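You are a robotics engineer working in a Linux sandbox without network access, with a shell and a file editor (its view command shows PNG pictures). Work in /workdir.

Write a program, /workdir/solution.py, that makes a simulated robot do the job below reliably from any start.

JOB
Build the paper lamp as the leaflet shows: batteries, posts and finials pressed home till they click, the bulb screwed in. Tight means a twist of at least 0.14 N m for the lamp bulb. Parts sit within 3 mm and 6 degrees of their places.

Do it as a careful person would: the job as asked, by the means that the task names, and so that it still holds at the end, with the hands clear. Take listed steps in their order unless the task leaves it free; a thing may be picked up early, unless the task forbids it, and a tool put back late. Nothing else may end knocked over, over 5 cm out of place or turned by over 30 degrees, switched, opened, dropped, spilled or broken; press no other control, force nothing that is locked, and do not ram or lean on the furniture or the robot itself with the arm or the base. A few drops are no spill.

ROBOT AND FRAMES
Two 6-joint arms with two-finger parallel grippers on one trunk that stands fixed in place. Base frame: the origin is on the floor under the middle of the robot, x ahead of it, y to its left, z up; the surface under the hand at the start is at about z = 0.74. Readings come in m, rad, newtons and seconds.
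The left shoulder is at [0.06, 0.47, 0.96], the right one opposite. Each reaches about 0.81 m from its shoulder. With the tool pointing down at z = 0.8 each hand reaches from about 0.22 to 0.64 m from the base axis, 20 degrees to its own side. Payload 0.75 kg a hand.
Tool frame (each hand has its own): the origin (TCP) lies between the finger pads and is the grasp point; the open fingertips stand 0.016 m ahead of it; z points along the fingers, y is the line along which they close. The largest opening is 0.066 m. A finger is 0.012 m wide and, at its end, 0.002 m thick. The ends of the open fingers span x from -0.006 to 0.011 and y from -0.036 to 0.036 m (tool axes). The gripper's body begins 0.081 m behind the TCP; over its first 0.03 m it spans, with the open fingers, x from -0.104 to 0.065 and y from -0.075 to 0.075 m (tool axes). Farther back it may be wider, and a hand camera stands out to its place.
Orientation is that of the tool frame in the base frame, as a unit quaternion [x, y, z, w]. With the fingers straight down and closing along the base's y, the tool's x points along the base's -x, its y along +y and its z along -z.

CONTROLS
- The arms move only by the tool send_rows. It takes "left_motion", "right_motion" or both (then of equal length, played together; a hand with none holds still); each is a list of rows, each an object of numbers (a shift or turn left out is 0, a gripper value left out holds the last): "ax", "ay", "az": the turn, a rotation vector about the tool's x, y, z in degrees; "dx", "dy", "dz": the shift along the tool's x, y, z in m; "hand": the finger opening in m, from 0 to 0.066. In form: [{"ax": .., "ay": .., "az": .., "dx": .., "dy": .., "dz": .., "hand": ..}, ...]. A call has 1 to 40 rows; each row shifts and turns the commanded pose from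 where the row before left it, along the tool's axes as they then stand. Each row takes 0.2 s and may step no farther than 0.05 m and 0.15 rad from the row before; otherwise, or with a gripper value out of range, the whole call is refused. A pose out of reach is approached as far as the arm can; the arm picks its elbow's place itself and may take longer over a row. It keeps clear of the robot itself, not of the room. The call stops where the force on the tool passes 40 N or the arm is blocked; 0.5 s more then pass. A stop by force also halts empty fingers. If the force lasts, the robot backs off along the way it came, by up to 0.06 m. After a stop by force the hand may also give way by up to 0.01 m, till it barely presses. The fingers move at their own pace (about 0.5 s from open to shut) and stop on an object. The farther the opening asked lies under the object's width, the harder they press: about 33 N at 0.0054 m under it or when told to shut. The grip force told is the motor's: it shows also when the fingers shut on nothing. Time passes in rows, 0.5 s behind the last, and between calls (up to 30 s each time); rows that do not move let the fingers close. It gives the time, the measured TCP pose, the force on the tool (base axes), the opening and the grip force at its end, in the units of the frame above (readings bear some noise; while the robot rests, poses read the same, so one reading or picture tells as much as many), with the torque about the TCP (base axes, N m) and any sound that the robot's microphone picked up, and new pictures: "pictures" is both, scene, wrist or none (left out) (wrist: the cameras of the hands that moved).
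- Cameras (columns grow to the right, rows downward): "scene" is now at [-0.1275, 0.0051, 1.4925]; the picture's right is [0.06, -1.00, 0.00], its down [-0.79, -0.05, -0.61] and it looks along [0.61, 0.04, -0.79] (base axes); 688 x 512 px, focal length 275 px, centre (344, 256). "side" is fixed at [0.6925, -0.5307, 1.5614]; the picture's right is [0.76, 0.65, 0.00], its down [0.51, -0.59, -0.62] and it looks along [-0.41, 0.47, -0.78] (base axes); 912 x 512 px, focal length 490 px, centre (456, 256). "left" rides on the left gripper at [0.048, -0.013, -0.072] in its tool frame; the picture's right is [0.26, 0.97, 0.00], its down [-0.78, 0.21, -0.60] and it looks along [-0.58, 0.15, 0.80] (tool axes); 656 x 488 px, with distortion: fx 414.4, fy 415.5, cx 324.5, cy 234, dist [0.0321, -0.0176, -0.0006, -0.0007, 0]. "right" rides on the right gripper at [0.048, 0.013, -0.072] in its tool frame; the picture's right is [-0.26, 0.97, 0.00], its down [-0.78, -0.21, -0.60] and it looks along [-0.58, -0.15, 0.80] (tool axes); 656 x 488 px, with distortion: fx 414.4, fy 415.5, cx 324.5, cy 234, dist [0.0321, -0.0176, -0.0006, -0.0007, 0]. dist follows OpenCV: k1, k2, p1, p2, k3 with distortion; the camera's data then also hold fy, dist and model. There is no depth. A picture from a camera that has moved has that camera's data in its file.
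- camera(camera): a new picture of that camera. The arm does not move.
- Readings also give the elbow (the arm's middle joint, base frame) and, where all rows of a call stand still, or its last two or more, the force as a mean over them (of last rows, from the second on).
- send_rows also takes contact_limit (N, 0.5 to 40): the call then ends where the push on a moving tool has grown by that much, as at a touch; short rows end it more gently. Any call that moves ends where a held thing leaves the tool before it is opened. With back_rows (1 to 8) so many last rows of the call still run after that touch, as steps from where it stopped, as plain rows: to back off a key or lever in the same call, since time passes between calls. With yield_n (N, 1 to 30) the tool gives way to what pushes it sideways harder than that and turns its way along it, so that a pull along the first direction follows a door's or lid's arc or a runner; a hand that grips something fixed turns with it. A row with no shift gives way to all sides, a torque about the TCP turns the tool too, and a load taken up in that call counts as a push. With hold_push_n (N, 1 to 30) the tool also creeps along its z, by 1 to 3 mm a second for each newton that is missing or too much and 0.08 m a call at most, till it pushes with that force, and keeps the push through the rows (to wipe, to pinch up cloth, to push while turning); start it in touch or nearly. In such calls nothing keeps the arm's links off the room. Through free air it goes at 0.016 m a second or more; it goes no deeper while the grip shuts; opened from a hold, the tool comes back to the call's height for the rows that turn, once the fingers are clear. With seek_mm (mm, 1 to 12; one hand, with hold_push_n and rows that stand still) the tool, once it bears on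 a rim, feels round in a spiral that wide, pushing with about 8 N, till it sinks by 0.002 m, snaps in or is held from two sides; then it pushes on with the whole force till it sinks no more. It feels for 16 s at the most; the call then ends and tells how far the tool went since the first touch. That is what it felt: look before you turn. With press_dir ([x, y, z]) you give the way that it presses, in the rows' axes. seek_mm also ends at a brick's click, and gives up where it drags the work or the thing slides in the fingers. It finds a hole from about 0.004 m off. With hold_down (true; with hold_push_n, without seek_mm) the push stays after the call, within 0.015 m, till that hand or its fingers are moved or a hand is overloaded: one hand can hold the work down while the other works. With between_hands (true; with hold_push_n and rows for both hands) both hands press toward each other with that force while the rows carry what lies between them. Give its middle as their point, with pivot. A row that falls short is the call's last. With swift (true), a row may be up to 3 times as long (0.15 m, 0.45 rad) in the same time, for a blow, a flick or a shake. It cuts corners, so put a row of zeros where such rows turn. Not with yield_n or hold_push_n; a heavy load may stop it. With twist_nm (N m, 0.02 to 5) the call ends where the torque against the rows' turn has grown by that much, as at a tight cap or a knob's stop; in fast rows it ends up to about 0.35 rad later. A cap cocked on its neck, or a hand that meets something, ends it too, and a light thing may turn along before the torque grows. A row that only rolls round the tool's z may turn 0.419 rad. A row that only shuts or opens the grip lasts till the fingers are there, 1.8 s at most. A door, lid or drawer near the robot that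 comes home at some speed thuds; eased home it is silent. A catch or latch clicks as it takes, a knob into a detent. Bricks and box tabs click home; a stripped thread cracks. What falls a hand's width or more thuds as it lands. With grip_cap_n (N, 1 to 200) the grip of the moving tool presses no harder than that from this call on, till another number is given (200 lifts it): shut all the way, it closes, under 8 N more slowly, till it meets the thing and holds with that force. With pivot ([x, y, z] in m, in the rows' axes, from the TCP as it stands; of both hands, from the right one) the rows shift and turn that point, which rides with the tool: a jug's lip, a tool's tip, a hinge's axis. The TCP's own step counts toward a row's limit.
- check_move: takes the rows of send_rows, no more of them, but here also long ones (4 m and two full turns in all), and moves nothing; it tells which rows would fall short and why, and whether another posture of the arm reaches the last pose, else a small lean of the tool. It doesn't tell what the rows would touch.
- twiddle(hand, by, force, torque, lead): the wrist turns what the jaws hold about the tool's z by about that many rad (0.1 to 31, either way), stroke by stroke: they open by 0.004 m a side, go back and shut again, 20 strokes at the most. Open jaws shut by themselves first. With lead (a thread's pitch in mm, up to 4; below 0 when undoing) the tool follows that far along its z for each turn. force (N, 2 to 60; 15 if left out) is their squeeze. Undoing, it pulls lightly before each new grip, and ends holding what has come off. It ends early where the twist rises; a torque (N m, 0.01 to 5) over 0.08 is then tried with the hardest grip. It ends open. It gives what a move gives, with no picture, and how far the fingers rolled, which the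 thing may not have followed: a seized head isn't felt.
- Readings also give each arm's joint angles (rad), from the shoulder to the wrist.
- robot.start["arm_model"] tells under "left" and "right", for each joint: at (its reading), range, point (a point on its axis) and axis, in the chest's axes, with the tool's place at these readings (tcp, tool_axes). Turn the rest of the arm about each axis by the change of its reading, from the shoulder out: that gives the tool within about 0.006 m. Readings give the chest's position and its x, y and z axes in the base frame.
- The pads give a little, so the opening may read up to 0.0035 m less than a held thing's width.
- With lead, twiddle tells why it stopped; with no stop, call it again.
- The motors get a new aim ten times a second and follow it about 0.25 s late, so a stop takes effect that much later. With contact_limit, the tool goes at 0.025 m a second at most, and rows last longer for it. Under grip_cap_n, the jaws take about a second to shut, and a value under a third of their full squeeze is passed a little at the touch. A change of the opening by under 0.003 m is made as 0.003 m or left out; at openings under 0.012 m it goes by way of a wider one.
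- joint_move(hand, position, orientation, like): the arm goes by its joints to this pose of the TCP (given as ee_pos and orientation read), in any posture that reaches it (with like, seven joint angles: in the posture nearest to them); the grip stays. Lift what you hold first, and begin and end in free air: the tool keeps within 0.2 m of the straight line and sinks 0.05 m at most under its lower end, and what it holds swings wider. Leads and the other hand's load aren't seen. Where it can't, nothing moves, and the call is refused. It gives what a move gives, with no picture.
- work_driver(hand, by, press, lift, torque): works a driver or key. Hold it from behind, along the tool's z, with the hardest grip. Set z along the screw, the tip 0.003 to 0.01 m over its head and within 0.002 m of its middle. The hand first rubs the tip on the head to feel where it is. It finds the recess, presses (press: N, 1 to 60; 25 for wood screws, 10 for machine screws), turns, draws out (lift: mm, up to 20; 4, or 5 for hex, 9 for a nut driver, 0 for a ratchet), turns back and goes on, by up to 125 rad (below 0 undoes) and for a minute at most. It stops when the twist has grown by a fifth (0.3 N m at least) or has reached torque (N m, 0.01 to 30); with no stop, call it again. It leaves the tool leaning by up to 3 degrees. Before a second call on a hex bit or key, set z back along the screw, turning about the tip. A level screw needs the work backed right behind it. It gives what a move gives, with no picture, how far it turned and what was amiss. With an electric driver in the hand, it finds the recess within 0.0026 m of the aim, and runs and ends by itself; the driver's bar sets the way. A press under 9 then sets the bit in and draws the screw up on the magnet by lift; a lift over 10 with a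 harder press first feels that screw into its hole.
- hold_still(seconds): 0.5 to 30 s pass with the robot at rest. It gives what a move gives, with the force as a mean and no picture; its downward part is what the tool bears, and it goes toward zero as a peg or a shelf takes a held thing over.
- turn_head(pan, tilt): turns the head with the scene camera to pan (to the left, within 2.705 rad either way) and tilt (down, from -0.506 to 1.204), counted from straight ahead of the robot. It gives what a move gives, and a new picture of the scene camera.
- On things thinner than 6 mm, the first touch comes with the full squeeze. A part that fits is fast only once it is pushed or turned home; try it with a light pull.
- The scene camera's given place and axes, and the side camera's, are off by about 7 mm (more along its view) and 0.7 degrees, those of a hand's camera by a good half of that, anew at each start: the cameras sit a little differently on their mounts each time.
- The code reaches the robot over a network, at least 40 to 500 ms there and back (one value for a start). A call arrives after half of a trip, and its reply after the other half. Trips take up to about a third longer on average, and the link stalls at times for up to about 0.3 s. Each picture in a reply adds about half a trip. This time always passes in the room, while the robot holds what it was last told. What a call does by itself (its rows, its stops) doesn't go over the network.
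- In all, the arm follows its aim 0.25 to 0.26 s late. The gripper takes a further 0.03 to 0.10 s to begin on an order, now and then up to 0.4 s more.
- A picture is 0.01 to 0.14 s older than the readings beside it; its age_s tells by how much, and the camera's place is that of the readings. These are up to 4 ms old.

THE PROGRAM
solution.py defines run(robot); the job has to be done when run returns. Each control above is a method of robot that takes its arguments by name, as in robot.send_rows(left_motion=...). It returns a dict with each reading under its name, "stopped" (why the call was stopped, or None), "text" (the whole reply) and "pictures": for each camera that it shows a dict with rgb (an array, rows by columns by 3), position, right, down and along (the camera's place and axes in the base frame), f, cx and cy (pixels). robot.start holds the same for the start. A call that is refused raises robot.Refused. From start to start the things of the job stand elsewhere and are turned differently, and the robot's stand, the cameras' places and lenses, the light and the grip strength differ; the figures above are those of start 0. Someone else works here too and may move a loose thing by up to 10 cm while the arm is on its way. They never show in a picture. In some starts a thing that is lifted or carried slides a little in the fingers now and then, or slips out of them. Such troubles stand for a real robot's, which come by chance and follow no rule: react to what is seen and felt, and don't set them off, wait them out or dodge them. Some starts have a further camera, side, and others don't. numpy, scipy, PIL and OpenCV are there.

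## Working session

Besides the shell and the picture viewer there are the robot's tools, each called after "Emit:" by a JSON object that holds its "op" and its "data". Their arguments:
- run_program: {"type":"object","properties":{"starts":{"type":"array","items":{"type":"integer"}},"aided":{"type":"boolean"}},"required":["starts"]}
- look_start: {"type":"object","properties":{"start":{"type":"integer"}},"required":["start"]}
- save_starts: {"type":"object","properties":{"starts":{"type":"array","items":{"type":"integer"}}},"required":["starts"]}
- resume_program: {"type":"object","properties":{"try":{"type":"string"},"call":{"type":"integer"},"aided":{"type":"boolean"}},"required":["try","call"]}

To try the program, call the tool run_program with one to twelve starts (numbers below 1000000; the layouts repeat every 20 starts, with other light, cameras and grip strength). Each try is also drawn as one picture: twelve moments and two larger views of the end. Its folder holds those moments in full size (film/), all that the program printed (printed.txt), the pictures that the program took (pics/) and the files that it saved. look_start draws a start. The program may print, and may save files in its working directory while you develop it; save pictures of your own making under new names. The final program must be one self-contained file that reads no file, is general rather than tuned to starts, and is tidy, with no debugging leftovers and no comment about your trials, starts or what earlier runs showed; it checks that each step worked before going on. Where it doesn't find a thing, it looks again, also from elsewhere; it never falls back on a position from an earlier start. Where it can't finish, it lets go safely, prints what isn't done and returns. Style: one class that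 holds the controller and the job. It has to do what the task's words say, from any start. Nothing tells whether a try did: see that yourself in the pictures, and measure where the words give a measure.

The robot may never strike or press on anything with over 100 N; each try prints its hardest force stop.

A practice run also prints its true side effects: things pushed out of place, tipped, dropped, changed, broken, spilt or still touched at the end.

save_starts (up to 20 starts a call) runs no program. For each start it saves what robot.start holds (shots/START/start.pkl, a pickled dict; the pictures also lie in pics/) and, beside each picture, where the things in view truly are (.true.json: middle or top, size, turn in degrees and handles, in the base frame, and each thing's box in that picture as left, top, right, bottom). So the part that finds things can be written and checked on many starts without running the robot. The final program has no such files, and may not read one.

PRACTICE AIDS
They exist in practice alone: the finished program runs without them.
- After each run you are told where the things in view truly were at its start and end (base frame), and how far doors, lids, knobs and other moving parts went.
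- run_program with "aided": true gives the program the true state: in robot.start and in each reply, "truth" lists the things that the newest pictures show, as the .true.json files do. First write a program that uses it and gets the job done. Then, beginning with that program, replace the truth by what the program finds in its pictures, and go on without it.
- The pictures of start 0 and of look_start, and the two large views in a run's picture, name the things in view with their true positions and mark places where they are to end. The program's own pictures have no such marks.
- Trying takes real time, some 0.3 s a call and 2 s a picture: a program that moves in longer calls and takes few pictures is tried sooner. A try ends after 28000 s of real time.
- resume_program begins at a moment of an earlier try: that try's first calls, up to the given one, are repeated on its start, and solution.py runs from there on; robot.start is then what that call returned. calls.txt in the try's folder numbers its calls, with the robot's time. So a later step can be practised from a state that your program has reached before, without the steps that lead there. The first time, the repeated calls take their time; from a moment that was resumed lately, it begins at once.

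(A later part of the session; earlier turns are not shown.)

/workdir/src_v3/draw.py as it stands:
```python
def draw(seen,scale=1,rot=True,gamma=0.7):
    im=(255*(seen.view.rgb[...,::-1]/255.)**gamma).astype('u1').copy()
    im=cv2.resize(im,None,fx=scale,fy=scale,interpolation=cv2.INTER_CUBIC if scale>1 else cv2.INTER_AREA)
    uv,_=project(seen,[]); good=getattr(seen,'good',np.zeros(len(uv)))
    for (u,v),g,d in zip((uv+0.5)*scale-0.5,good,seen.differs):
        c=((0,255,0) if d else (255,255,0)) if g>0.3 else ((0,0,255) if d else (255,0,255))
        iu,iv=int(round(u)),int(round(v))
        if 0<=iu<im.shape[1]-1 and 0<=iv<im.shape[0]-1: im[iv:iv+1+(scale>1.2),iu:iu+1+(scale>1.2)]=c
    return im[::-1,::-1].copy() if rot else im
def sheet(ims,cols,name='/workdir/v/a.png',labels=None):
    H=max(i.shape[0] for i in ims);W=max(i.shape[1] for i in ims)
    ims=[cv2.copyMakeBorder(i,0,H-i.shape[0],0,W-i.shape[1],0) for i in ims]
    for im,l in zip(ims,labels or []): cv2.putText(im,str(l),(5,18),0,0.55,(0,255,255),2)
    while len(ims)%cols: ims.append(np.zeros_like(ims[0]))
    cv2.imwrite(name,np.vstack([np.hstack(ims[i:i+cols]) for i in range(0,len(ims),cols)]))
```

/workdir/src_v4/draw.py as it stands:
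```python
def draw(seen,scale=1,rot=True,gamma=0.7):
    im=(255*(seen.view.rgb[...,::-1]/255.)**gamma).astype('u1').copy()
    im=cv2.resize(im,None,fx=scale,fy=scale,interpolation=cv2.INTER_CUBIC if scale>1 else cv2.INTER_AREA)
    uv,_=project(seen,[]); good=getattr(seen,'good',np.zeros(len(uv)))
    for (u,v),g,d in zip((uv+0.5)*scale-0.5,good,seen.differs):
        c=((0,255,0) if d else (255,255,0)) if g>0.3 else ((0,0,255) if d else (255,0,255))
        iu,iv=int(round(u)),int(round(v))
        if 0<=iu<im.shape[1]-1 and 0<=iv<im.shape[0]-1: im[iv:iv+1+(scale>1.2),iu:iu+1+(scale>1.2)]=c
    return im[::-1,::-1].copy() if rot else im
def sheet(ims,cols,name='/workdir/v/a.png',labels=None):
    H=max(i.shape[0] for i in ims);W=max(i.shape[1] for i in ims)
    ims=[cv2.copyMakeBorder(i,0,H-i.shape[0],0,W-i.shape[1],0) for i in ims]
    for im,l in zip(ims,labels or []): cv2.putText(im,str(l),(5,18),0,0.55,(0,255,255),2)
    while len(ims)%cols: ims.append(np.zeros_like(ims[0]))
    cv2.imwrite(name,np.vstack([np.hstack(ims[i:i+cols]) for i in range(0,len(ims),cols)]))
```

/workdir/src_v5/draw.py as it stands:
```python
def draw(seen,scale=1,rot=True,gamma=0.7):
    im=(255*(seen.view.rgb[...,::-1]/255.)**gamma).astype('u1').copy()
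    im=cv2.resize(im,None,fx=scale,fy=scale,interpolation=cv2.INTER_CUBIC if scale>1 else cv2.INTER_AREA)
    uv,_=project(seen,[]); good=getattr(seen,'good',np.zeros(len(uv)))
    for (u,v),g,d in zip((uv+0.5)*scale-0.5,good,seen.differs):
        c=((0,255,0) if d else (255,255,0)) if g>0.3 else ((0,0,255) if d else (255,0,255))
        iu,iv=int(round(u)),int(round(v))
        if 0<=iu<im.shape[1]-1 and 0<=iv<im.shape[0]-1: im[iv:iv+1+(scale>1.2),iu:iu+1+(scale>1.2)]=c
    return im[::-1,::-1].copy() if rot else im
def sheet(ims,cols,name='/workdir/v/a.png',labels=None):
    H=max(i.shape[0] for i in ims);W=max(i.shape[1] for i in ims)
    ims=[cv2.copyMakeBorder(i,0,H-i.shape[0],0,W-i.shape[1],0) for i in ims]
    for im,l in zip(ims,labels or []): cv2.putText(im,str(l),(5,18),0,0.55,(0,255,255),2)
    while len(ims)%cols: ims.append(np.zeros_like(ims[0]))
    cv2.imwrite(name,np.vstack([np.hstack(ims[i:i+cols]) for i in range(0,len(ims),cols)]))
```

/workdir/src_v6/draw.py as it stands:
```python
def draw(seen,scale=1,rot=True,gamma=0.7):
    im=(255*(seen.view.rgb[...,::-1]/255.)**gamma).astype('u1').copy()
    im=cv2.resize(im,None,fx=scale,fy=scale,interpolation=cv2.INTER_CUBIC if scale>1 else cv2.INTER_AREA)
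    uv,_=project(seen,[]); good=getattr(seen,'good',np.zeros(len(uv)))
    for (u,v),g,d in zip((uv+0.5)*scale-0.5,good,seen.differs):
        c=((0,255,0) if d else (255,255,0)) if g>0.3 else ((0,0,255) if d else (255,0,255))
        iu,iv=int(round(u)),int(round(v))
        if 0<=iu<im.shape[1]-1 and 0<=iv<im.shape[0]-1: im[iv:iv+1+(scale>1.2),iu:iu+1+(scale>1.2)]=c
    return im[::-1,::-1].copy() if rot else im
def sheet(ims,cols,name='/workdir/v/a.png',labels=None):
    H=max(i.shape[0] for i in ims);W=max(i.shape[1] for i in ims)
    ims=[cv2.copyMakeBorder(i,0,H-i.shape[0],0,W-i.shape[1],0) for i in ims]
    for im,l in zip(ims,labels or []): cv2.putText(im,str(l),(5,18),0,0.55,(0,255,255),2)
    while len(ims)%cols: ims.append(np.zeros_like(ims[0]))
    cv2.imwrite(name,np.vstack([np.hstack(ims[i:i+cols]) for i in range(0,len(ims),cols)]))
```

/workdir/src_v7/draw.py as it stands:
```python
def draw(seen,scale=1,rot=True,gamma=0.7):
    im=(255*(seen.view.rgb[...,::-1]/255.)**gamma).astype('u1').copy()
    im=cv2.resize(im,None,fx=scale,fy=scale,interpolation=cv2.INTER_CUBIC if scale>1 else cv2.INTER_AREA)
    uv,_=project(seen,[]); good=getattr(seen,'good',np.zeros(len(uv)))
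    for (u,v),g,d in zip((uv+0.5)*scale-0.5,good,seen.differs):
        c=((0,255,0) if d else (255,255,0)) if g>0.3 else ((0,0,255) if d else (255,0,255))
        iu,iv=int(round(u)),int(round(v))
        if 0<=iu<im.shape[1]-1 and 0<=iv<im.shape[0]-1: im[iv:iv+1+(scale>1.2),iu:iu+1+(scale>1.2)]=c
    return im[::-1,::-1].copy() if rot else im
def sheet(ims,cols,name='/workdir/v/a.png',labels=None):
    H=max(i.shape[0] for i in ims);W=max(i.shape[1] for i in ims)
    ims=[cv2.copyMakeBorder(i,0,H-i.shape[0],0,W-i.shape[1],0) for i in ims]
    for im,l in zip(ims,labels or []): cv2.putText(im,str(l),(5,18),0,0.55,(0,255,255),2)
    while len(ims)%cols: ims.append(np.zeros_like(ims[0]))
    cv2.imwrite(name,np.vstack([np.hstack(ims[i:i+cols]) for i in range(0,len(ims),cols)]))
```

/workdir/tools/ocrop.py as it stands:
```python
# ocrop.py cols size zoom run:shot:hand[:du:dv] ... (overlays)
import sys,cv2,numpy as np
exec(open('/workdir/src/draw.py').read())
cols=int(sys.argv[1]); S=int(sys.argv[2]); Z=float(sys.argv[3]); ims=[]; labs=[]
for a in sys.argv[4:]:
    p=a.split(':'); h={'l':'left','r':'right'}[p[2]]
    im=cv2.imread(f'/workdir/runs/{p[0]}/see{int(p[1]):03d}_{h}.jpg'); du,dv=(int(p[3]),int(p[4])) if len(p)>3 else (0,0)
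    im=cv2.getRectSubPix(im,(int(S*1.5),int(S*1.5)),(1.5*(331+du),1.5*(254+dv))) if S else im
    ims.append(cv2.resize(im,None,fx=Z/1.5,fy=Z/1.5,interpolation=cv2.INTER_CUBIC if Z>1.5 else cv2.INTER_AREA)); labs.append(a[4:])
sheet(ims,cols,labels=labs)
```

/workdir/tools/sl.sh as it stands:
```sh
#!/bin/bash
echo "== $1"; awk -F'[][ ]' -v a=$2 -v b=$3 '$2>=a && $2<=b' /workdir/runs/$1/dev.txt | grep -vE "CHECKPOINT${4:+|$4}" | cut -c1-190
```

```bash
cd /workdir; sed -n 330,660p src/core.py; cat src/ways.py
```

```text
                      or gap(np.r_[apply(placed(part), part.model.heart), 0][None], things) > 0]

    def guesses(self, view, kind, ray, without=None):
        """A part fitted to the picture in each way of resting on this line of sight, the best first."""
        bodies, eye, found = self.scene(view, without=without)[1], placed(view.camera)[:3, 3], []
        spot, ground = self.landing(eye, ray)
        spread = 0.45 * max(kind.radius - 0.055, 0)
        patch = surround(view, bodies, spot, kind.radius + 0.012 + spread)
        for R, height, turns in kind.rests:
            heart = eye + ray * (ground + height - eye[2]) / ray[2]

            def trial(x):
                return node(pose(rz(x[2]) @ R, heart + [x[0], x[1], 0]) @ shift(*-np.array(kind.heart)), model=kind)

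            def gain(x):
                return explains(patch, trial(x))[0]

            starts = [(0, 0, turn) for turn in turns]
            starts += [(*self.rng.normal(0, spread, 2), self.rng.choice(turns)) for _ in range(int(8000 * spread))]
            x = climb(gain, np.array(max(starts, key=gain), float), np.array([0.004, 0.004, 0.16 * (len(turns) > 1)]))
            for end_for_end in (0, np.pi) if turns is ALL_WAYS else (0,):
                guess = trial(x + [0, 0, end_for_end])
                covariance = self.resting_doubt(kind, guess.T, 0.003, 0.1) + 1e-9 * np.eye(6)
                share, _ = support(fit([(view, bodies + [guess], [guess])], [guess], [guess.T.copy()], covariance))
                gained, shown, whole = explains(patch, guess)
                merit = gained * (1 + share) * (1 + 0.15 * bore_agrees(view, guess.T) if kind is FINIAL else 1)
                plain = shown > 0.8 * whole and gained > 0.45 * shown
                found.append(Record(T=guess.T, merit=merit, share=share * plain))
        found.sort(key=lambda guess: -guess.merit)
        self.note('guesses', kind.name, found[0].T[:3, 3], found[0].share > 0.62, *[f'{g.T[:3, 2].round(1)} {g.merit:.0f} {g.share:.2f}' for g in found[:3]])
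        return found

    def scan(self, arm):
        """Looks for the missing parts."""
        result = self.look(arm)
        if result.good:
            self.discover(result.sights[0].view)

    def reconsider(self, view, part):
        """Sees in a close picture whether a loose part rests another way round than was thought."""
        self.balance(view)
        if view.balance is None:
            return False
        kind, eye = part.model, placed(view.camera)[:3, 3]
        guesses = self.guesses(view, kind, apply(part.T, kind.heart) - eye, part)
        same = max([guess.merit for guess in guesses
                    if guess.T[:3, 2] @ part.T[:3, 2] > 0.8 and abs(guess.T[2, 2] - part.T[2, 2]) < 0.15], default=0)
        if guesses[0].share < 0.45 or guesses[0].merit < 1.02 * same:
            return False
        part.T = guesses[0].T
        self.doubt(part, self.resting_doubt(kind, part.T, 0.0015, 0.05))
        return True

    def note(self, *things):
        pass

    def note_play(self, *things):
        pass

    def note_misfit(self, *things):
        pass

    def fit_kit(self, picture):
        """The kit's pose in the robot's frame as the head camera's picture shows it, and how well that is borne out."""
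        kit = node(shift(0.5, 0, TABLE_HEIGHT))
        view = make_view(picture, node(camera_pose(picture)))
        layout = [node(T, kit, kind) for kind, T in [(GROUND, pose()), (HOLDERS, pose())] + LAYOUT]
        hands = [node(inverse(self.stand) @ placed(body), None, body.model)
                 for body in self.bodies()[len(self.fixtures):]]
        seen = edges(view, layout, layout)
        pick = self.rng.choice(np.flatnonzero(seen.differs), 300)
        points = np.array([apply(layout[body].T, point) for body, point in zip(seen.body[pick], seen.local[pick])])
        grid = np.meshgrid(np.arange(0.3, 0.71, 0.012), np.arange(-0.25, 0.25, 0.012), TABLE_HEIGHT)
        places = np.stack(grid, -1).reshape(-1, 3)
        tone, trials = cv2.GaussianBlur(view.tone, (0, 0), 1.5), []
        for turn in np.arange(-0.45, 0.46, 0.05):
            uv = pixels(view, apply(inverse(view.camera.T), places[:, None] + points @ rz(turn).T))
            scores = contrast(tone, uv, seen, pick, 3).mean(1)
            trials.append((scores.max(), pose(rz(turn), places[scores.argmax()])))
        kit.T = max(trials, key=lambda trial: trial[0])[1]
        free, start = [kit, view.camera], [kit.T.copy(), view.camera.T.copy()]
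        covariance = variances([0.02, 0.02, 0.005, 1e-4, 1e-4, 0.05], [0.005, 0.005, 0.008], [0.01] * 3)
        search([edges(view, layout + hands, layout)], free, covariance, self.rng)
        share, _ = support(fit([(view, layout + hands, layout)], free, start, covariance, reaches=(3, 2.5, 2)))
        self.note('kit', kit.T[:3, 3], share)
        return kit.T, share

    def locate_kit(self):
        """Finds the kit with the head camera, and so the robot's place in the kit's frame."""
        fits = [self.fit_kit(self.robot.camera(camera='scene')['pictures']['scene'])]
        for pan, tilt in ((0.0, 1.0), (0.3, 0.85), (-0.3, 0.85)):
            if fits[-1][1] < 0.68:
                fits.append(self.fit_kit(self.robot.turn_head(pan=pan, tilt=tilt)['pictures']['scene']))
        kit, share = max(fits, key=lambda found: found[1])
        if share < 0.5:
            raise RuntimeError('the kit is not in sight')
        self.stand = inverse(kit)
        for kind, T in LAYOUT:
            self.add_part(kind, T.copy(), variances(kind.play))
        self.base = self.parts[0]
        for arm in self.arms:
            arm.tool.T = self.tool_at(arm, arm.joints)

    # ------------------------------------------------------------ moving

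    def play(self, arm, path, width=None, rest=0, force=0.0, free=True, tries=6):
        """Sends the arm through these joint readings, aiming past each by what weight and friction take.

        The force (one for all, or one for each step) is pressed straight down with. The friction of a nearly
        straight elbow reads as a large force, so there the arm goes on after a stop. In free air any other stop
        is a setback, and the miss is learnt: mostly for this place, a little for all."""
        aim, reached, lag, way, rows = arm.aim, arm.joints, arm.aim - arm.joints, np.zeros(6), []
        arm.learnt = arm.usual + (arm.learnt - arm.usual) * np.exp(-2 * np.abs(path[-1] - reached).max())
        for q, push in zip(path, np.broadcast_to(force, len(path))):
            low, high = lags(arm.side, q) + arm.learnt
            load, step = -push * jacobian(arm.side, q)[2] / STIFFNESS, q - reached
            going = (np.abs(step) > WORTH_TURNING_BACK) | (step * way > 0)
            way, reached = np.where(going, np.sign(step), way), np.where(going, q, reached)
            lag = np.clip((low + high) / 2 + load if push else lag, low, high)
            lag = np.where(going, np.where(way > 0, high, low), lag)
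            rows += rows_between(arm.side, aim, reached + lag + load)
            aim = reached + lag + load
        rows += [{} for _ in range(rest)]
        if width is not None:
            rows[0]['hand'] = float(width)
        arm.aim = aim
        self.note_play(arm, path, free)
        reply = self.send(arm, rows)
        if reply['stopped'] and tries > 1 and arm.joints[2] < NEARLY_STRAIGHT + 0.04 * abs(force):
            return self.play(arm, path[np.abs(path - arm.joints).sum(1).argmin():], width, rest, force, free, tries - 1)
        if free and reply['stopped']:
            raise RuntimeError(f'the {arm.held.model.name} slipped out of the jaws' if self.has_dropped(arm)
                               else f'the {arm.name} arm was stopped')
        if free:
            miss = np.clip(reached - arm.joints, -MOST_LAG, MOST_LAG) * (way != 0)
            lesson = miss * np.where([way < 0, way > 0], 0.6, 0.45)
            arm.learnt, arm.usual = np.clip([arm.learnt + lesson, arm.usual + 0.3 * lesson], -MOST_LAG, MOST_LAG)
        return reply

    def send(self, arm, rows, **options):
        for first in range(0, len(rows), 40):
            motion = {arm.name + '_motion': rows[first:first + 40]}
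            try:
                reply = self.robot.send_rows(**motion, pictures='none', **options)
            except self.robot.Refused:
                self.reset_aims()
                raise
            self.take_readings(reply)
            arm.drift += 1
            short = 'out of reach' in reply['text']
            if short or reply['stopped'] or 'is now the measured one' in reply['text']:
                self.reset_aims()
                self.berth += 0.005 * ("robot's body" in reply['text'])
                if short:
                    raise RuntimeError(f'the {arm.name} arm fell short')
                break
        return reply

    def reset_aims(self):
        """Follows the robot, which after a stop aims both arms at about what holds them where they are."""
        for arm in self.arms:
            arm.aim, arm.drift = arm.joints + 0.72 * lags(arm.side, arm.joints).mean(0), np.inf

    def anchor(self, arm):
        """Sets the robot's aim outright. The rows only tell steps, so the aim drifts with the calls."""
        T = arm.shoulder @ forward(arm.side, arm.aim)
        with suppress(self.robot.Refused):
            self.take_readings(self.robot.joint_move(
                hand=arm.name, position=T[:3, 3].tolist(), like=np.insert(arm.aim, 2, 0).tolist(),
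                orientation=Rotation.from_matrix(T[:3, :3]).as_quat().tolist()))
            arm.drift = 0

    def relax(self, arm, force=0.0):
        """Takes all push off the arm but this downward force, so that it doesn't creep."""
        aim, load = arm.aim, -force * jacobian(arm.side, arm.joints)[2] / STIFFNESS
        arm.aim = arm.joints + (lags(arm.side, arm.joints) + arm.learnt).mean(0) + load
        self.send(arm, rows_between(arm.side, aim, arm.aim))

    def line(self, arm, start, goal, step=0.01):
        """Joint readings along a straight way of the tool."""
        turn, way = offset(start, goal)[3:], goal[:3, 3] - start[:3, 3]
        count = int(max(np.linalg.norm(way), 0.12 * np.linalg.norm(turn)) / step + 1)
        path = np.array([self.joints_for(arm, pose(start[:3, :3] @ expm(turn * t), start[:3, 3] + way * t))
                         for t in np.linspace(0, 1, count + 1)])
        if min(map(slack, path[1:])) < -0.04 or np.abs(np.diff(path, axis=0)).max() > 0.6:
            raise RuntimeError('a straight way is out of reach')
        return path[1:]

    def glide(self, arm, *goals, step=0.01, **options):
        legs = [self.line(arm, *leg, step) for leg in zip((arm.tool.T, *goals), goals)]
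        return self.play(arm, np.vstack(legs), **options)

    def settle(self, arm, goal):
        """Moves the tool till its pads are near enough to their goal."""
        for tolerance in (0.0012, 0.0015, 0.002):
            self.glide(arm, goal, rest=1)
            if np.linalg.norm((apply(goal, PAD) - apply(arm.tool.T, PAD)) * [1, 1, 0.8]) < tolerance:
                break

    def surroundings(self, arm, without=(), other_arm=True):
        other = self.other(arm)
        things = [(placed(body), body.model.boxes) for body in self.fixtures + self.parts
                  if not among(body, without) and body is not arm.held and (other_arm or body is not other.held)]
        things.append((LEAFLET, [box(0.02, 0, 0.18, 0.04, 0.5, 0.4)]))
        things.append((self.root(arm) @ inverse(arm.shoulder) @ shift(self.berth, 0, self.berth), [PLATFORM]))
        if other_arm:
            for T, q in [(other.tool.T, other.joints)] + [(T, self.joints_for(other, T)) for T in other.course]:
                things += hand_boxes(T, other.width)
                things += [(pose(at=middle), [box(0, 0, 0, 0.1, 0.1, 0.1, 0.05)]) for middle in self.forearm(other, q)]
        return obstacles(things)

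    def other(self, arm):
        return self.left if arm is self.right else self.right

    def forearm(self, arm, q):
        points = apply(self.root(arm), chain(arm.side, q + arm.errors[ZERO])[1])
        return np.linspace(points[2], points[3], 7)

    def skin(self, arm, width=None):
        """Spheres on the fingers and on what they hold, in the tool's frame."""
        spheres = [fingers_skin(arm.width if width is None else width)]
        if arm.held is not None:
            spheres.append(moved(arm.held.T, shell(arm.held.model.boxes, 0.012)))
        return np.vstack(spheres)

    def clearance(self, arm, q, things, skin, T=None):
        T = self.tool_at(arm, q) if T is None else T
        return min(gap(moved(T, skin), things), gap(moved(T, GRIPPER_SKIN), things),
                   gap(np.c_[self.forearm(arm, q), np.full(7, 0.04)], things))

    def route(self, arm, goal, things, skin):
        """Joint readings that lead clear of things to the goal, closer together where the way is narrow."""
        start = arm.joints
        ends = [(self.tool_at(arm, q)[:3, 3], self.clearance(arm, q, things, skin)) for q in (start, goal)]

        def leg(a, b, margin):
            span = max(np.linalg.norm(jacobian(arm.side, q)[:3] @ (b - a)) + 0.12 * np.abs(b - a)[3:].sum()
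                       for q in (a, b))
            span = max(span, 0.33 * np.linalg.norm(offset(forward(arm.side, a), forward(arm.side, b))[3:]), 1e-6)
            path, t, room = [], 0.0, self.clearance(arm, a, things, skin)
            while t < 1:
                t = min(t + np.clip(0.9 * room, 0.006, 0.045) / span, 1.0)
                path.append(a + t * (b - a))
                T = self.tool_at(arm, path[-1])
                room = self.clearance(arm, path[-1], things, skin, T)
                near_ends = (0.8 * least - 0.001 + 0.1 * np.linalg.norm(T[:3, 3] - at) for at, least in ends)
                if room < min(margin, *near_ends):
                    return None
            return path

        def raised(q, height):
            T = shift(0, 0, height) @ self.tool_at(arm, q)
            inward = (self.root(arm)[:3, 3] - T[:3, 3]) * [1, 1, 0]
            options = (self.joints_for(arm, shift(*(k * inward)) @ T) for k in (0, 0.03, 0.07, 0.12, 0.2))
            return next((via for via in options if slack(via) > 0), q)

        def follow(corners, margin):
            path = []
            for a, b in zip(corners, corners[1:]):
                steps = leg(a, b, margin)
                if steps is None:
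                    return None
                path += steps + steps[-1:]
            return path[:-1]

        def detours(margin):
            yield [start, goal]
            for height in (0.03, 0.06, 0.1, 0.15, 0.2):
                a, b = raised(start, height), raised(goal, height)
                yield from ([start, b, goal], [start, a, goal], [start, a, b, goal])
            trees = [[start]], [[goal]]
            for turn in range(160):
                tree, facing = trees[turn % 2], trees[1 - turn % 2]
                way = tree[int(len(tree) * self.rng.random() ** 0.5)]
                via = raised(way[-1], self.rng.uniform(0, 0.06))
                via = via + self.rng.uniform(0, 0.6) * (PARKED - via) + self.rng.normal(0, 0.3 * self.rng.random(), 6)
                if slack(via) > 0 and leg(way[-1], via, margin):
                    tree.append(way + [via])
                    rest = min(facing, key=lambda other: np.abs(other[-1] - via)[:3].sum())
                    if leg(via, rest[-1], margin):
                        yield (tree[-1] + rest[::-1])[::-1 if turn % 2 else 1]

        paths = (follow(corners, margin) for margin in (0.025, 0.01) for corners in detours(margin))
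        return next((path for path in paths if path is not None), None)

    def travel(self, arm, goal, width=None):
        """Takes the arm through free air to these joint readings, with the other arm out of the way if need be."""
        skin = self.skin(arm) if width is None else np.vstack([self.skin(arm), self.skin(arm, width)])
        things, other = self.surroundings(arm), self.other(arm)
        movable = not other.course and np.abs(other.joints - PARKED).max() > 0.1 and goal is not PARKED
        blocked = movable and self.clearance(arm, goal, things, skin) < min(
            0.012, self.clearance(arm, goal, self.surroundings(arm, other_arm=False), skin) - 1e-6)
        path = None if blocked else self.route(arm, goal, things, skin)
        if path is None and movable:
            self.travel(other, PARKED)
            path = self.route(arm, goal, self.surroundings(arm), skin)
        if path is None:
            raise RuntimeError('no free way for the arm')
        self.play(arm, path, width)
        if arm.drift > 8:
            self.anchor(arm)

    def vantage(self, arm, points, distance, liking, without=()):
        """Joint readings from which the arm's camera sees these points, in the direction that is liked best."""
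        target, options = np.mean(points, 0), []
        wrist, shoulder = apply(inverse(arm.camera.T), (0, 0, -HAND)), self.root(arm)[:3, 3]
        chances = self.rng.uniform((-np.pi, 0.05, -np.pi, 0), (np.pi, 1.55, np.pi, 1), (6000, 4))
        for heading, pitch, roll, farther in chances:
            axes = rz(heading) @ ry(np.pi / 2 + pitch) @ rz(roll)
            eye = target - distance * (1 + farther ** 2) * axes[:, 2]
            if np.linalg.norm(eye + axes @ wrist - shoulder) < UPPER_ARM + FOREARM - 0.008:
                options.append((liking(axes[:, 2]) - 0.6 * farther ** 2, pose(axes, eye) @ inverse(arm.camera.T)))
            if len(options) == 700:
                break
        options = [(merit, T, self.joints_for(arm, T)) for merit, T in options]
        options = [(merit - 0.06 * np.abs(q - arm.joints).sum(), T, q) for merit, T, q in options if slack(q) > 0.06]
        things, skin, best = self.surroundings(arm, other_arm=bool(self.other(arm).course)), self.skin(arm, OPEN), None
        bodies = [body for body in self.bodies() if not rides_on(body, arm.tool) and not among(body, without)]
        for merit, T, q in sorted(options, key=lambda option: -option[0]):
            if best is not None and merit < best[0]:
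                break
            if self.clearance(arm, q, things, skin) > 0.025:
                view = Record(camera=node(T @ arm.camera.T), f=np.full(2, 400.0),
                              centre=np.full(2, 240.0), size=np.full(2, 480))
                ahead = apply(inverse(view.camera.T), points)
                merit -= 3 * np.mean(cast(view, bodies, pixels(view, ahead))[0] < ahead[:, 2] - 0.004)
                if best is None or merit > best[0]:
                    best = merit, q
        if best is None:
            raise RuntimeError('no place to look from')
        return best[1]


# ---------------------------------------------------------------- how the parts are handled

PAD = np.array([0.003, 0.0, 0.011])
BACK = 0.04
TENTHS = np.arange(24) / 10


def grips(spots, leans, headings=(0.0,), rolls=(0.0,)):
    """Poses of the tool on a part, each with its merit. A spot is (x, y, z, how deep in the jaws, merit)."""
    return [(merit - min(2 * abs(roll), 1.2), pose(R, (x, y, z) - R @ [PAD[0], 0, depth]))
            for x, y, z, depth, merit in spots for heading in headings for lean in leans for roll in rolls
            for R in (tool_axes(heading, lean) @ rz(roll), tool_axes(heading, lean) @ rz(roll + np.pi))]


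def handling(kind, turns, seats, entry, **traits):
    """Tells how a part is gripped and put in.

    It looks the same in so many turns about its axis. It is free of its holder at lift above its rest. It enters
    the lamp at entry above its seat, is clear of it from hover and can't fall out below secure. Pressed with push,
    it clicks. It may be let go at one of slides above its seat where the hand has no room lower down. It may be
    laid down in the first lays of its rests; with none it goes from hand to hand."""
    vars(kind).update(
        dict(twist=0.012, squeeze=200, push=0, lift=0.03, hover=entry, secure=entry - 0.003, span=0.0, lays=1,
             askew=0.15, slides=(0,)),
        **traits, entry=entry, ways=np.array([pose(rz(2 * np.pi * k / turns)) for k in range(turns)]),
        seats=[seat if np.ndim(seat) == 2 else shift(*seat) for seat in seats])


handling(BATTERY, 24, [(x, y, 0.01) for x, y in WELLS], 0.02, width=0.0136, opening=0.024, push=14, askew=0.3,
         grips=grips([(0, 0, 0.04, 0.0115, 0)], TENTHS[5:12])
         + grips([(0, 0, z, 0.0115, 0) for z in (0.009, 0.025, 0.041)], TENTHS[12::2])
         + grips([(0, 0, z, 0.0135, -1) for z in (0.005, 0.045)], TENTHS[9:23:2])
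         + grips([(0, 0, 0.025, 0.0115, -1.5)], [np.pi / 2], rolls=[np.pi / 2]))
handling(BULB, 24, [(0, 0, 0.0306)], 0.0145, width=0.04, opening=0.052, squeeze=20, askew=0.55, twist=0.04,
         grips=grips([(0, 0, 0.049, 0.009, 0)], TENTHS[5:12])
         + grips([(0, 0, 0.049, 0.009, 0)], TENTHS[2::3], rolls=(-0.6, -0.3, 0, 0.3, 0.6)))
handling(POST, 4, [(x, y, 0.014) for x, y in CORNERS[[1, 0, 3, 2]] * PITCH], 0.016,
         width=0.02, opening=0.034, push=12, lift=0.035, lays=0,
         grips=grips([(0, 0, z, 0.007, -15 * (z - 0.05)) for z in (0.05, 0.07, 0.09, 0.11, 0.13)], TENTHS[8:17]))
handling(PANEL, 2, [pose(rz(turn)) @ shift(0, PITCH, BASE_TOP) for turn in (-np.pi / 2, 0, np.pi, np.pi / 2)], 0.135,
         width=0.005, opening=0.02, hover=0.159, secure=0.06, lift=0.035, span=0.054, lays=0, slides=(0, 0.011, 0.022),
         grips=grips([(x, 0, 0.127, 0.011, -25 * abs(x)) for x in (0, 0.015, 0.034, -0.015, -0.028, -0.04)],
                     TENTHS[2:14]))
handling(FRAME, 4, [(0, 0, 0.1652)], 0.024, width=0.0306, opening=0.046, span=0.06, lays=0,
         grips=grips([(0, y, 0.006, depth, merit) for y in (-0.0607, 0.0607)
                      for depth, merit in ((0.007, 0), (0.012, -1))], TENTHS[5:11]))
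handling(FINIAL, 24, [(x, y, 0.1772) for x, y in CORNERS * PITCH], 0.012, width=0.0176, opening=0.03, push=12, lays=2,
         grips=grips([(0, 0, 0.0115, 0.01, 0)], np.r_[TENTHS[2:11], TENTHS[11::2]]))
handling(ROOF, 4, [(0, 0, 0.1694)], 0.008, width=0.0175, opening=0.034, span=0.044,
         grips=grips([(0, 0, 0.0325, 0.0115, 0)], TENTHS[3:11], ALL_WAYS[:6]))
# The base is gripped across the flats of its ten-sided socket.
handling(BASE, 10, [], 0.0, width=0.026, opening=0.04,
         grips=grips([(0, 0, 0.039, 0.011, 0)], TENTHS[4:12], [np.pi / 10]))
FAR_PANEL_GRIPS = (grips([(0.034, 0, 0.127, 0.011, 0), (0, 0, 0.143, 0.011, -0.08)], [1.0])
                   + grips([(0, 0, 0.149, 0.011, -0.16)], [1.2]))
BASE_SHIFTS = [(x, y) for x in (0, -0.014, -0.028, -0.039) for y in (-0.012, 0, 0.012)]
BULB_TURNING_GRIPS, SWING_STEP, THREAD_LEAD = BULB.grips[:14], 0.14, 0.003
BATTERY_BY_ITS_ENDS = Record(width=0.05, opening=0.062, squeeze=20)


def jaws_for(kind, grip):
    """What tells the width of the part, the opening for it and the squeeze in this grip."""
    return BATTERY_BY_ITS_ENDS if kind is BATTERY and abs(grip[2, 1]) > 0.9 else kind
```

```bash
cd /workdir; tools/sl.sh 026_start416 530 575; tools/sl.sh 026_start416 600 640
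```

```text
== 026_start416
[530 1048] see 129 l [0.0, 0.1, -0.0, -0.2, 0.1, -0.0] r [0.1, -0.1, 0.1, 0.0, -0.0, -0.2] 0.82/1313 post 0.75/295 [0.1, -0.1, -0.0, -1.0, -2.8, 0.7]
[530 1048] misfit post [-0.2  0.2  0.2] [ 11.  -8. -14.]
[535 1054] see 130 l [0.1, 0.3, 0.0, -0.1, 0.1, -0.2] r [0.1, -0.2, 0.0, 0.3, -0.1, -0.3] 0.87/1615 post 0.82/399 [2.9, 1.0, 3.4, -4.8, -3.1, 6.1]
[535 1054] rival 0.8201 399.6 0.8255 402.6 [ 0.  -0.   0.4 -0.2 -0.9  3.8]
[535 1054] misfit post [-0.5  0.   0. ] [ 1.  1. -7.]
[535 1054] DONE post
[535 1054] TAKE panel [-0.1598 -0.1511 -0.0006] left z [ 0.7833  0.     -0.6216] at [0.    0.    0.127] put_in 2.937
[540 1081] see 131 l [0.1, -0.3, 0.2, 0.2, 1.2, -0.4] 0.72/902 panel 0.46/92 [0.0, -0.3, -0.0, 41.7, -0.0, 3.6]
[542 1084] see 132 l [0.3, -0.2, 0.2, -0.3, -0.4, 0.0] 0.60/868 panel 0.08/122 [0.0, 0.0, 0.0, 0.5, 0.0, 0.1]
[542 1084] SETBACK the panel is not where it was
[544 1090] see 133 r [0.2, 0.3, -0.4, 3.0, 0.7, -0.3] 0.78/1030 panel 0.69/129 [-0.1, 0.4, 0.1, -27.5, -0.9, -1.0]
[544 1090] TAKE panel [-0.1601 -0.1501  0.    ] left z [ 0.7833  0.     -0.6216] at [0.    0.    0.127] put_in 2.971
[548 1108] see 134 l [-0.1, -0.1, -0.0, 0.1, 0.7, -0.2] 0.77/899 panel 0.64/90 [-0.1, 0.0, 0.0, 45.8, 1.2, 5.3]
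[550 1110] see 135 l [-0.0, -0.2, 0.0, -0.0, 0.4, -0.2] 0.62/849 panel 0.08/102 [-0.0, 0.0, 0.3, 0.3, 1.2, 0.1]
[550 1110] SETBACK the panel is not where it was
[552 1117] see 136 r [0.3, 0.0, -0.2, 1.5, 0.4, 0.0] 0.74/1009 panel 0.73/135 [-0.1, -0.0, -0.1, -2.5, 0.9, -0.3]
[552 1117] TAKE panel [-0.1602 -0.1502 -0.    ] left z [ 0.8415  0.     -0.5403] at [0.    0.    0.127] put_in 3.036
[555 1135] see 137 l [-0.2, -0.1, 0.0, 0.2, 0.3, -0.3] 0.76/918 panel 0.61/126 [-0.6, 0.5, 0.7, 57.4, 5.2, 12.8]
[557 1138] see 138 l [-0.0, -0.2, -0.1, 0.4, 0.8, -0.2] 0.65/844 panel 0.12/96 [0.0, 0.1, 0.8, 0.3, 1.1, -0.2]
[557 1138] SETBACK the panel is not where it was
[559 1142] see 139 r [0.5, -0.3, -0.1, 0.7, 0.4, -0.5] 0.90/746 panel 0.89/58 [-0.2, -0.2, -0.1, -8.5, -6.0, -7.9]
[559 1142] TAKE panel [-0.1604 -0.1504 -0.0001] left z [ 0.8415  0.     -0.5403] at [-0.015  0.     0.127] put_in 3.102
[562 1157] see 140 l [-0.0, -0.1, 0.1, -0.0, 0.2, -0.2] 0.76/987 panel 0.32/90 [0.0, -0.1, 0.2, 18.4, 1.7, -12.8]
[564 1160] see 141 l [-0.1, -0.1, -0.0, 0.1, 0.3, -0.1] 0.74/932 panel 0.16/119 [-0.1, -0.1, 0.2, -0.4, -0.0, 0.4]
[564 1160] SETBACK the panel is not where it was
[566 1166] see 142 r [0.0, 0.3, -0.1, -0.4, 0.1, -0.2] 0.80/938 panel 0.70/149 [-0.1, -0.3, -0.1, 2.0, 1.5, 5.9]
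[566 1166] TAKE panel [-0.1605 -0.1507 -0.0002] left z [ 0.7174  0.     -0.6967] at [-0.015  0.     0.127] put_in 3.296
[569 1182] see 143 l [0.1, -0.0, 0.1, 0.0, 0.3, -0.1] 0.73/875 panel 0.36/79 [0.1, -0.2, 0.2, 43.9, 1.5, 1.9]
[571 1184] see 144 l [0.0, 0.0, 0.1, 0.1, 0.2, -0.1] 0.63/888 panel 0.09/145 [0.1, -0.0, -0.1, 0.3, -0.6, 0.4]
[571 1184] SETBACK the panel is not where it was
[573 1189] see 145 r [-0.0, -0.0, -0.1, -0.1, -1.0, -0.5] 0.91/1044 panel 0.93/178 [0.4, 0.1, -0.1, 0.8, 3.4, 4.2]
[573 1189] TAKE panel [-0.1601 -0.1506 -0.0004] left z [ 0.8415  0.     -0.5403] at [-0.015  0.     0.127] put_in 3.418
== 026_start416
[600 1279] see 155 l [0.1, 0.1, 0.1, 0.0, 0.1, -0.0] 0.75/895 panel 0.48/92 [0.1, -0.2, 0.3, 47.9, 2.1, 0.8]
[602 1282] see 156 l [-0.1, -0.1, 0.0, 0.7, 0.2, 0.0] 0.61/861 panel 0.07/122 [0.1, -0.0, 0.1, 0.0, 0.5, 0.2]
[602 1282] SETBACK the panel is not where it was
[604 1286] see 157 r [-0.1, 0.4, 0.1, -0.8, -0.2, -1.2] 0.84/1065 panel 0.83/139 [0.1, 0.1, -0.0, -2.1, 3.6, 2.1]
[604 1286] TAKE panel [-0.1601 -0.1505 -0.0008] left z [ 0.7833  0.     -0.6216] at [0.    0.    0.127] put_in 4.65
[608 1302] see 158 l [0.2, 0.1, 0.0, 0.1, 0.4, 0.1] 0.76/907 panel 0.65/104 [-0.2, 0.4, 0.1, 48.7, 1.8, 8.3]
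[610 1304] see 159 l [-0.0, -0.1, 0.1, 0.4, 0.2, 0.1] 0.60/807 panel 0.06/98 [-0.2, 0.0, -0.1, 0.1, -0.4, -0.2]
[610 1304] SETBACK the panel is not where it was
[613 1315] see 160 r [0.6, -0.3, -0.4, 1.0, -0.2, -0.7] 0.88/996 panel 0.65/145 [0.1, -0.2, -0.1, -0.2, 1.9, -0.5]
[613 1315] TAKE panel [-0.1601 -0.1507 -0.001 ] left z [ 0.7833  0.     -0.6216] at [0.    0.    0.127] put_in 6.158
[617 1334] see 161 l [0.2, 0.5, 0.4, -0.5, -0.6, -1.3] 0.83/644 panel 0.63/139 [-0.5, -0.7, -0.1, -8.6, -0.4, -5.4]
[619 1336] see 162 l [0.2, 0.1, -0.2, -0.3, -0.5, -0.5] 0.81/552 panel 0.55/125 [0.2, -0.2, 0.0, -0.7, 0.7, 0.6]
[622 1341] at part left [ 0.4706  0.9132 -1.4584]
[623 1342] closed 0.0036
[624 1344] lift 0.0175 [-2.2167  0.8055 12.3733] [0.0, 5.0, -7.0]
[625 1346] lift 0.035 [-1.2016  3.2759 35.611 ] [3.6, -16.7, -4.7]
[626 1346] see 163 l [0.1, 0.4, -0.2, -0.3, -0.4, -0.4] 0.78/559 panel 0.68/54 [-2.3, -1.1, -0.4, -6.3, 14.5, -12.6]
[626 1346] STEP put_in left -0.7387 0
[633 1367] see 164 l [0.2, -0.4, -0.1, -1.3, -0.4, -0.6] r [0.8, 0.2, -0.4, -0.9, -0.6, 0.1] 0.87/1924 panel 0.74/337 [7.4, 0.9, 2.2, 1.9, -43.8, -1.0]
[633 1367] rival 0.7446 337.2 0.6434 338.4 [ 0.1 -0.7  0.3 -1.  -0.   0.8]
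[633 1367] base share 0.9898 74.6
[633 1367] misfit panel [  4.6   2.4 177.1] [ -1. -36.   4.]
[636 1371] see 165 l [0.0, 0.0, -0.2, -0.8, 0.0, -0.1] r [0.1, -0.1, -0.1, -0.3, -0.4, -0.1] 0.86/1997 panel 0.72/358 [-0.2, 0.2, 0.1, 1.3, 0.3, 0.4]
[636 1371] rival 0.7235 358.7 0.7176 358 [-0.  -0.1  0.1 -0.5 -0.3  0.4]
[636 1371] misfit panel [ -0.1   1.2 161.1] [ 2.  9. -1.]
[639 1376] see 166 l [0.4, -0.2, 0.0, 0.2, -0.2, 0.0] r [0.1, 0.0, -0.1, -0.0, -0.3, -0.2] 0.86/2052 panel 0.72/382 [-0.1, 0.1, -0.2, 0.8, -0.3, 1.5]
[639 1376] rival 0.7166 382.7 0.7155 382.3 [ 0.   0.   0.  -0.2  0.1 -0.9]
[639 1376] misfit panel [ -1.7   1.7 149. ] [4. 0. 8.]
```

```bash
cd /workdir; python3 tools/ocrop.py 2 0 1.0 026_start416:134:l 026_start416:135:l 026_start416:161:l 026_start416:162:l
```

```text
(no output)
```

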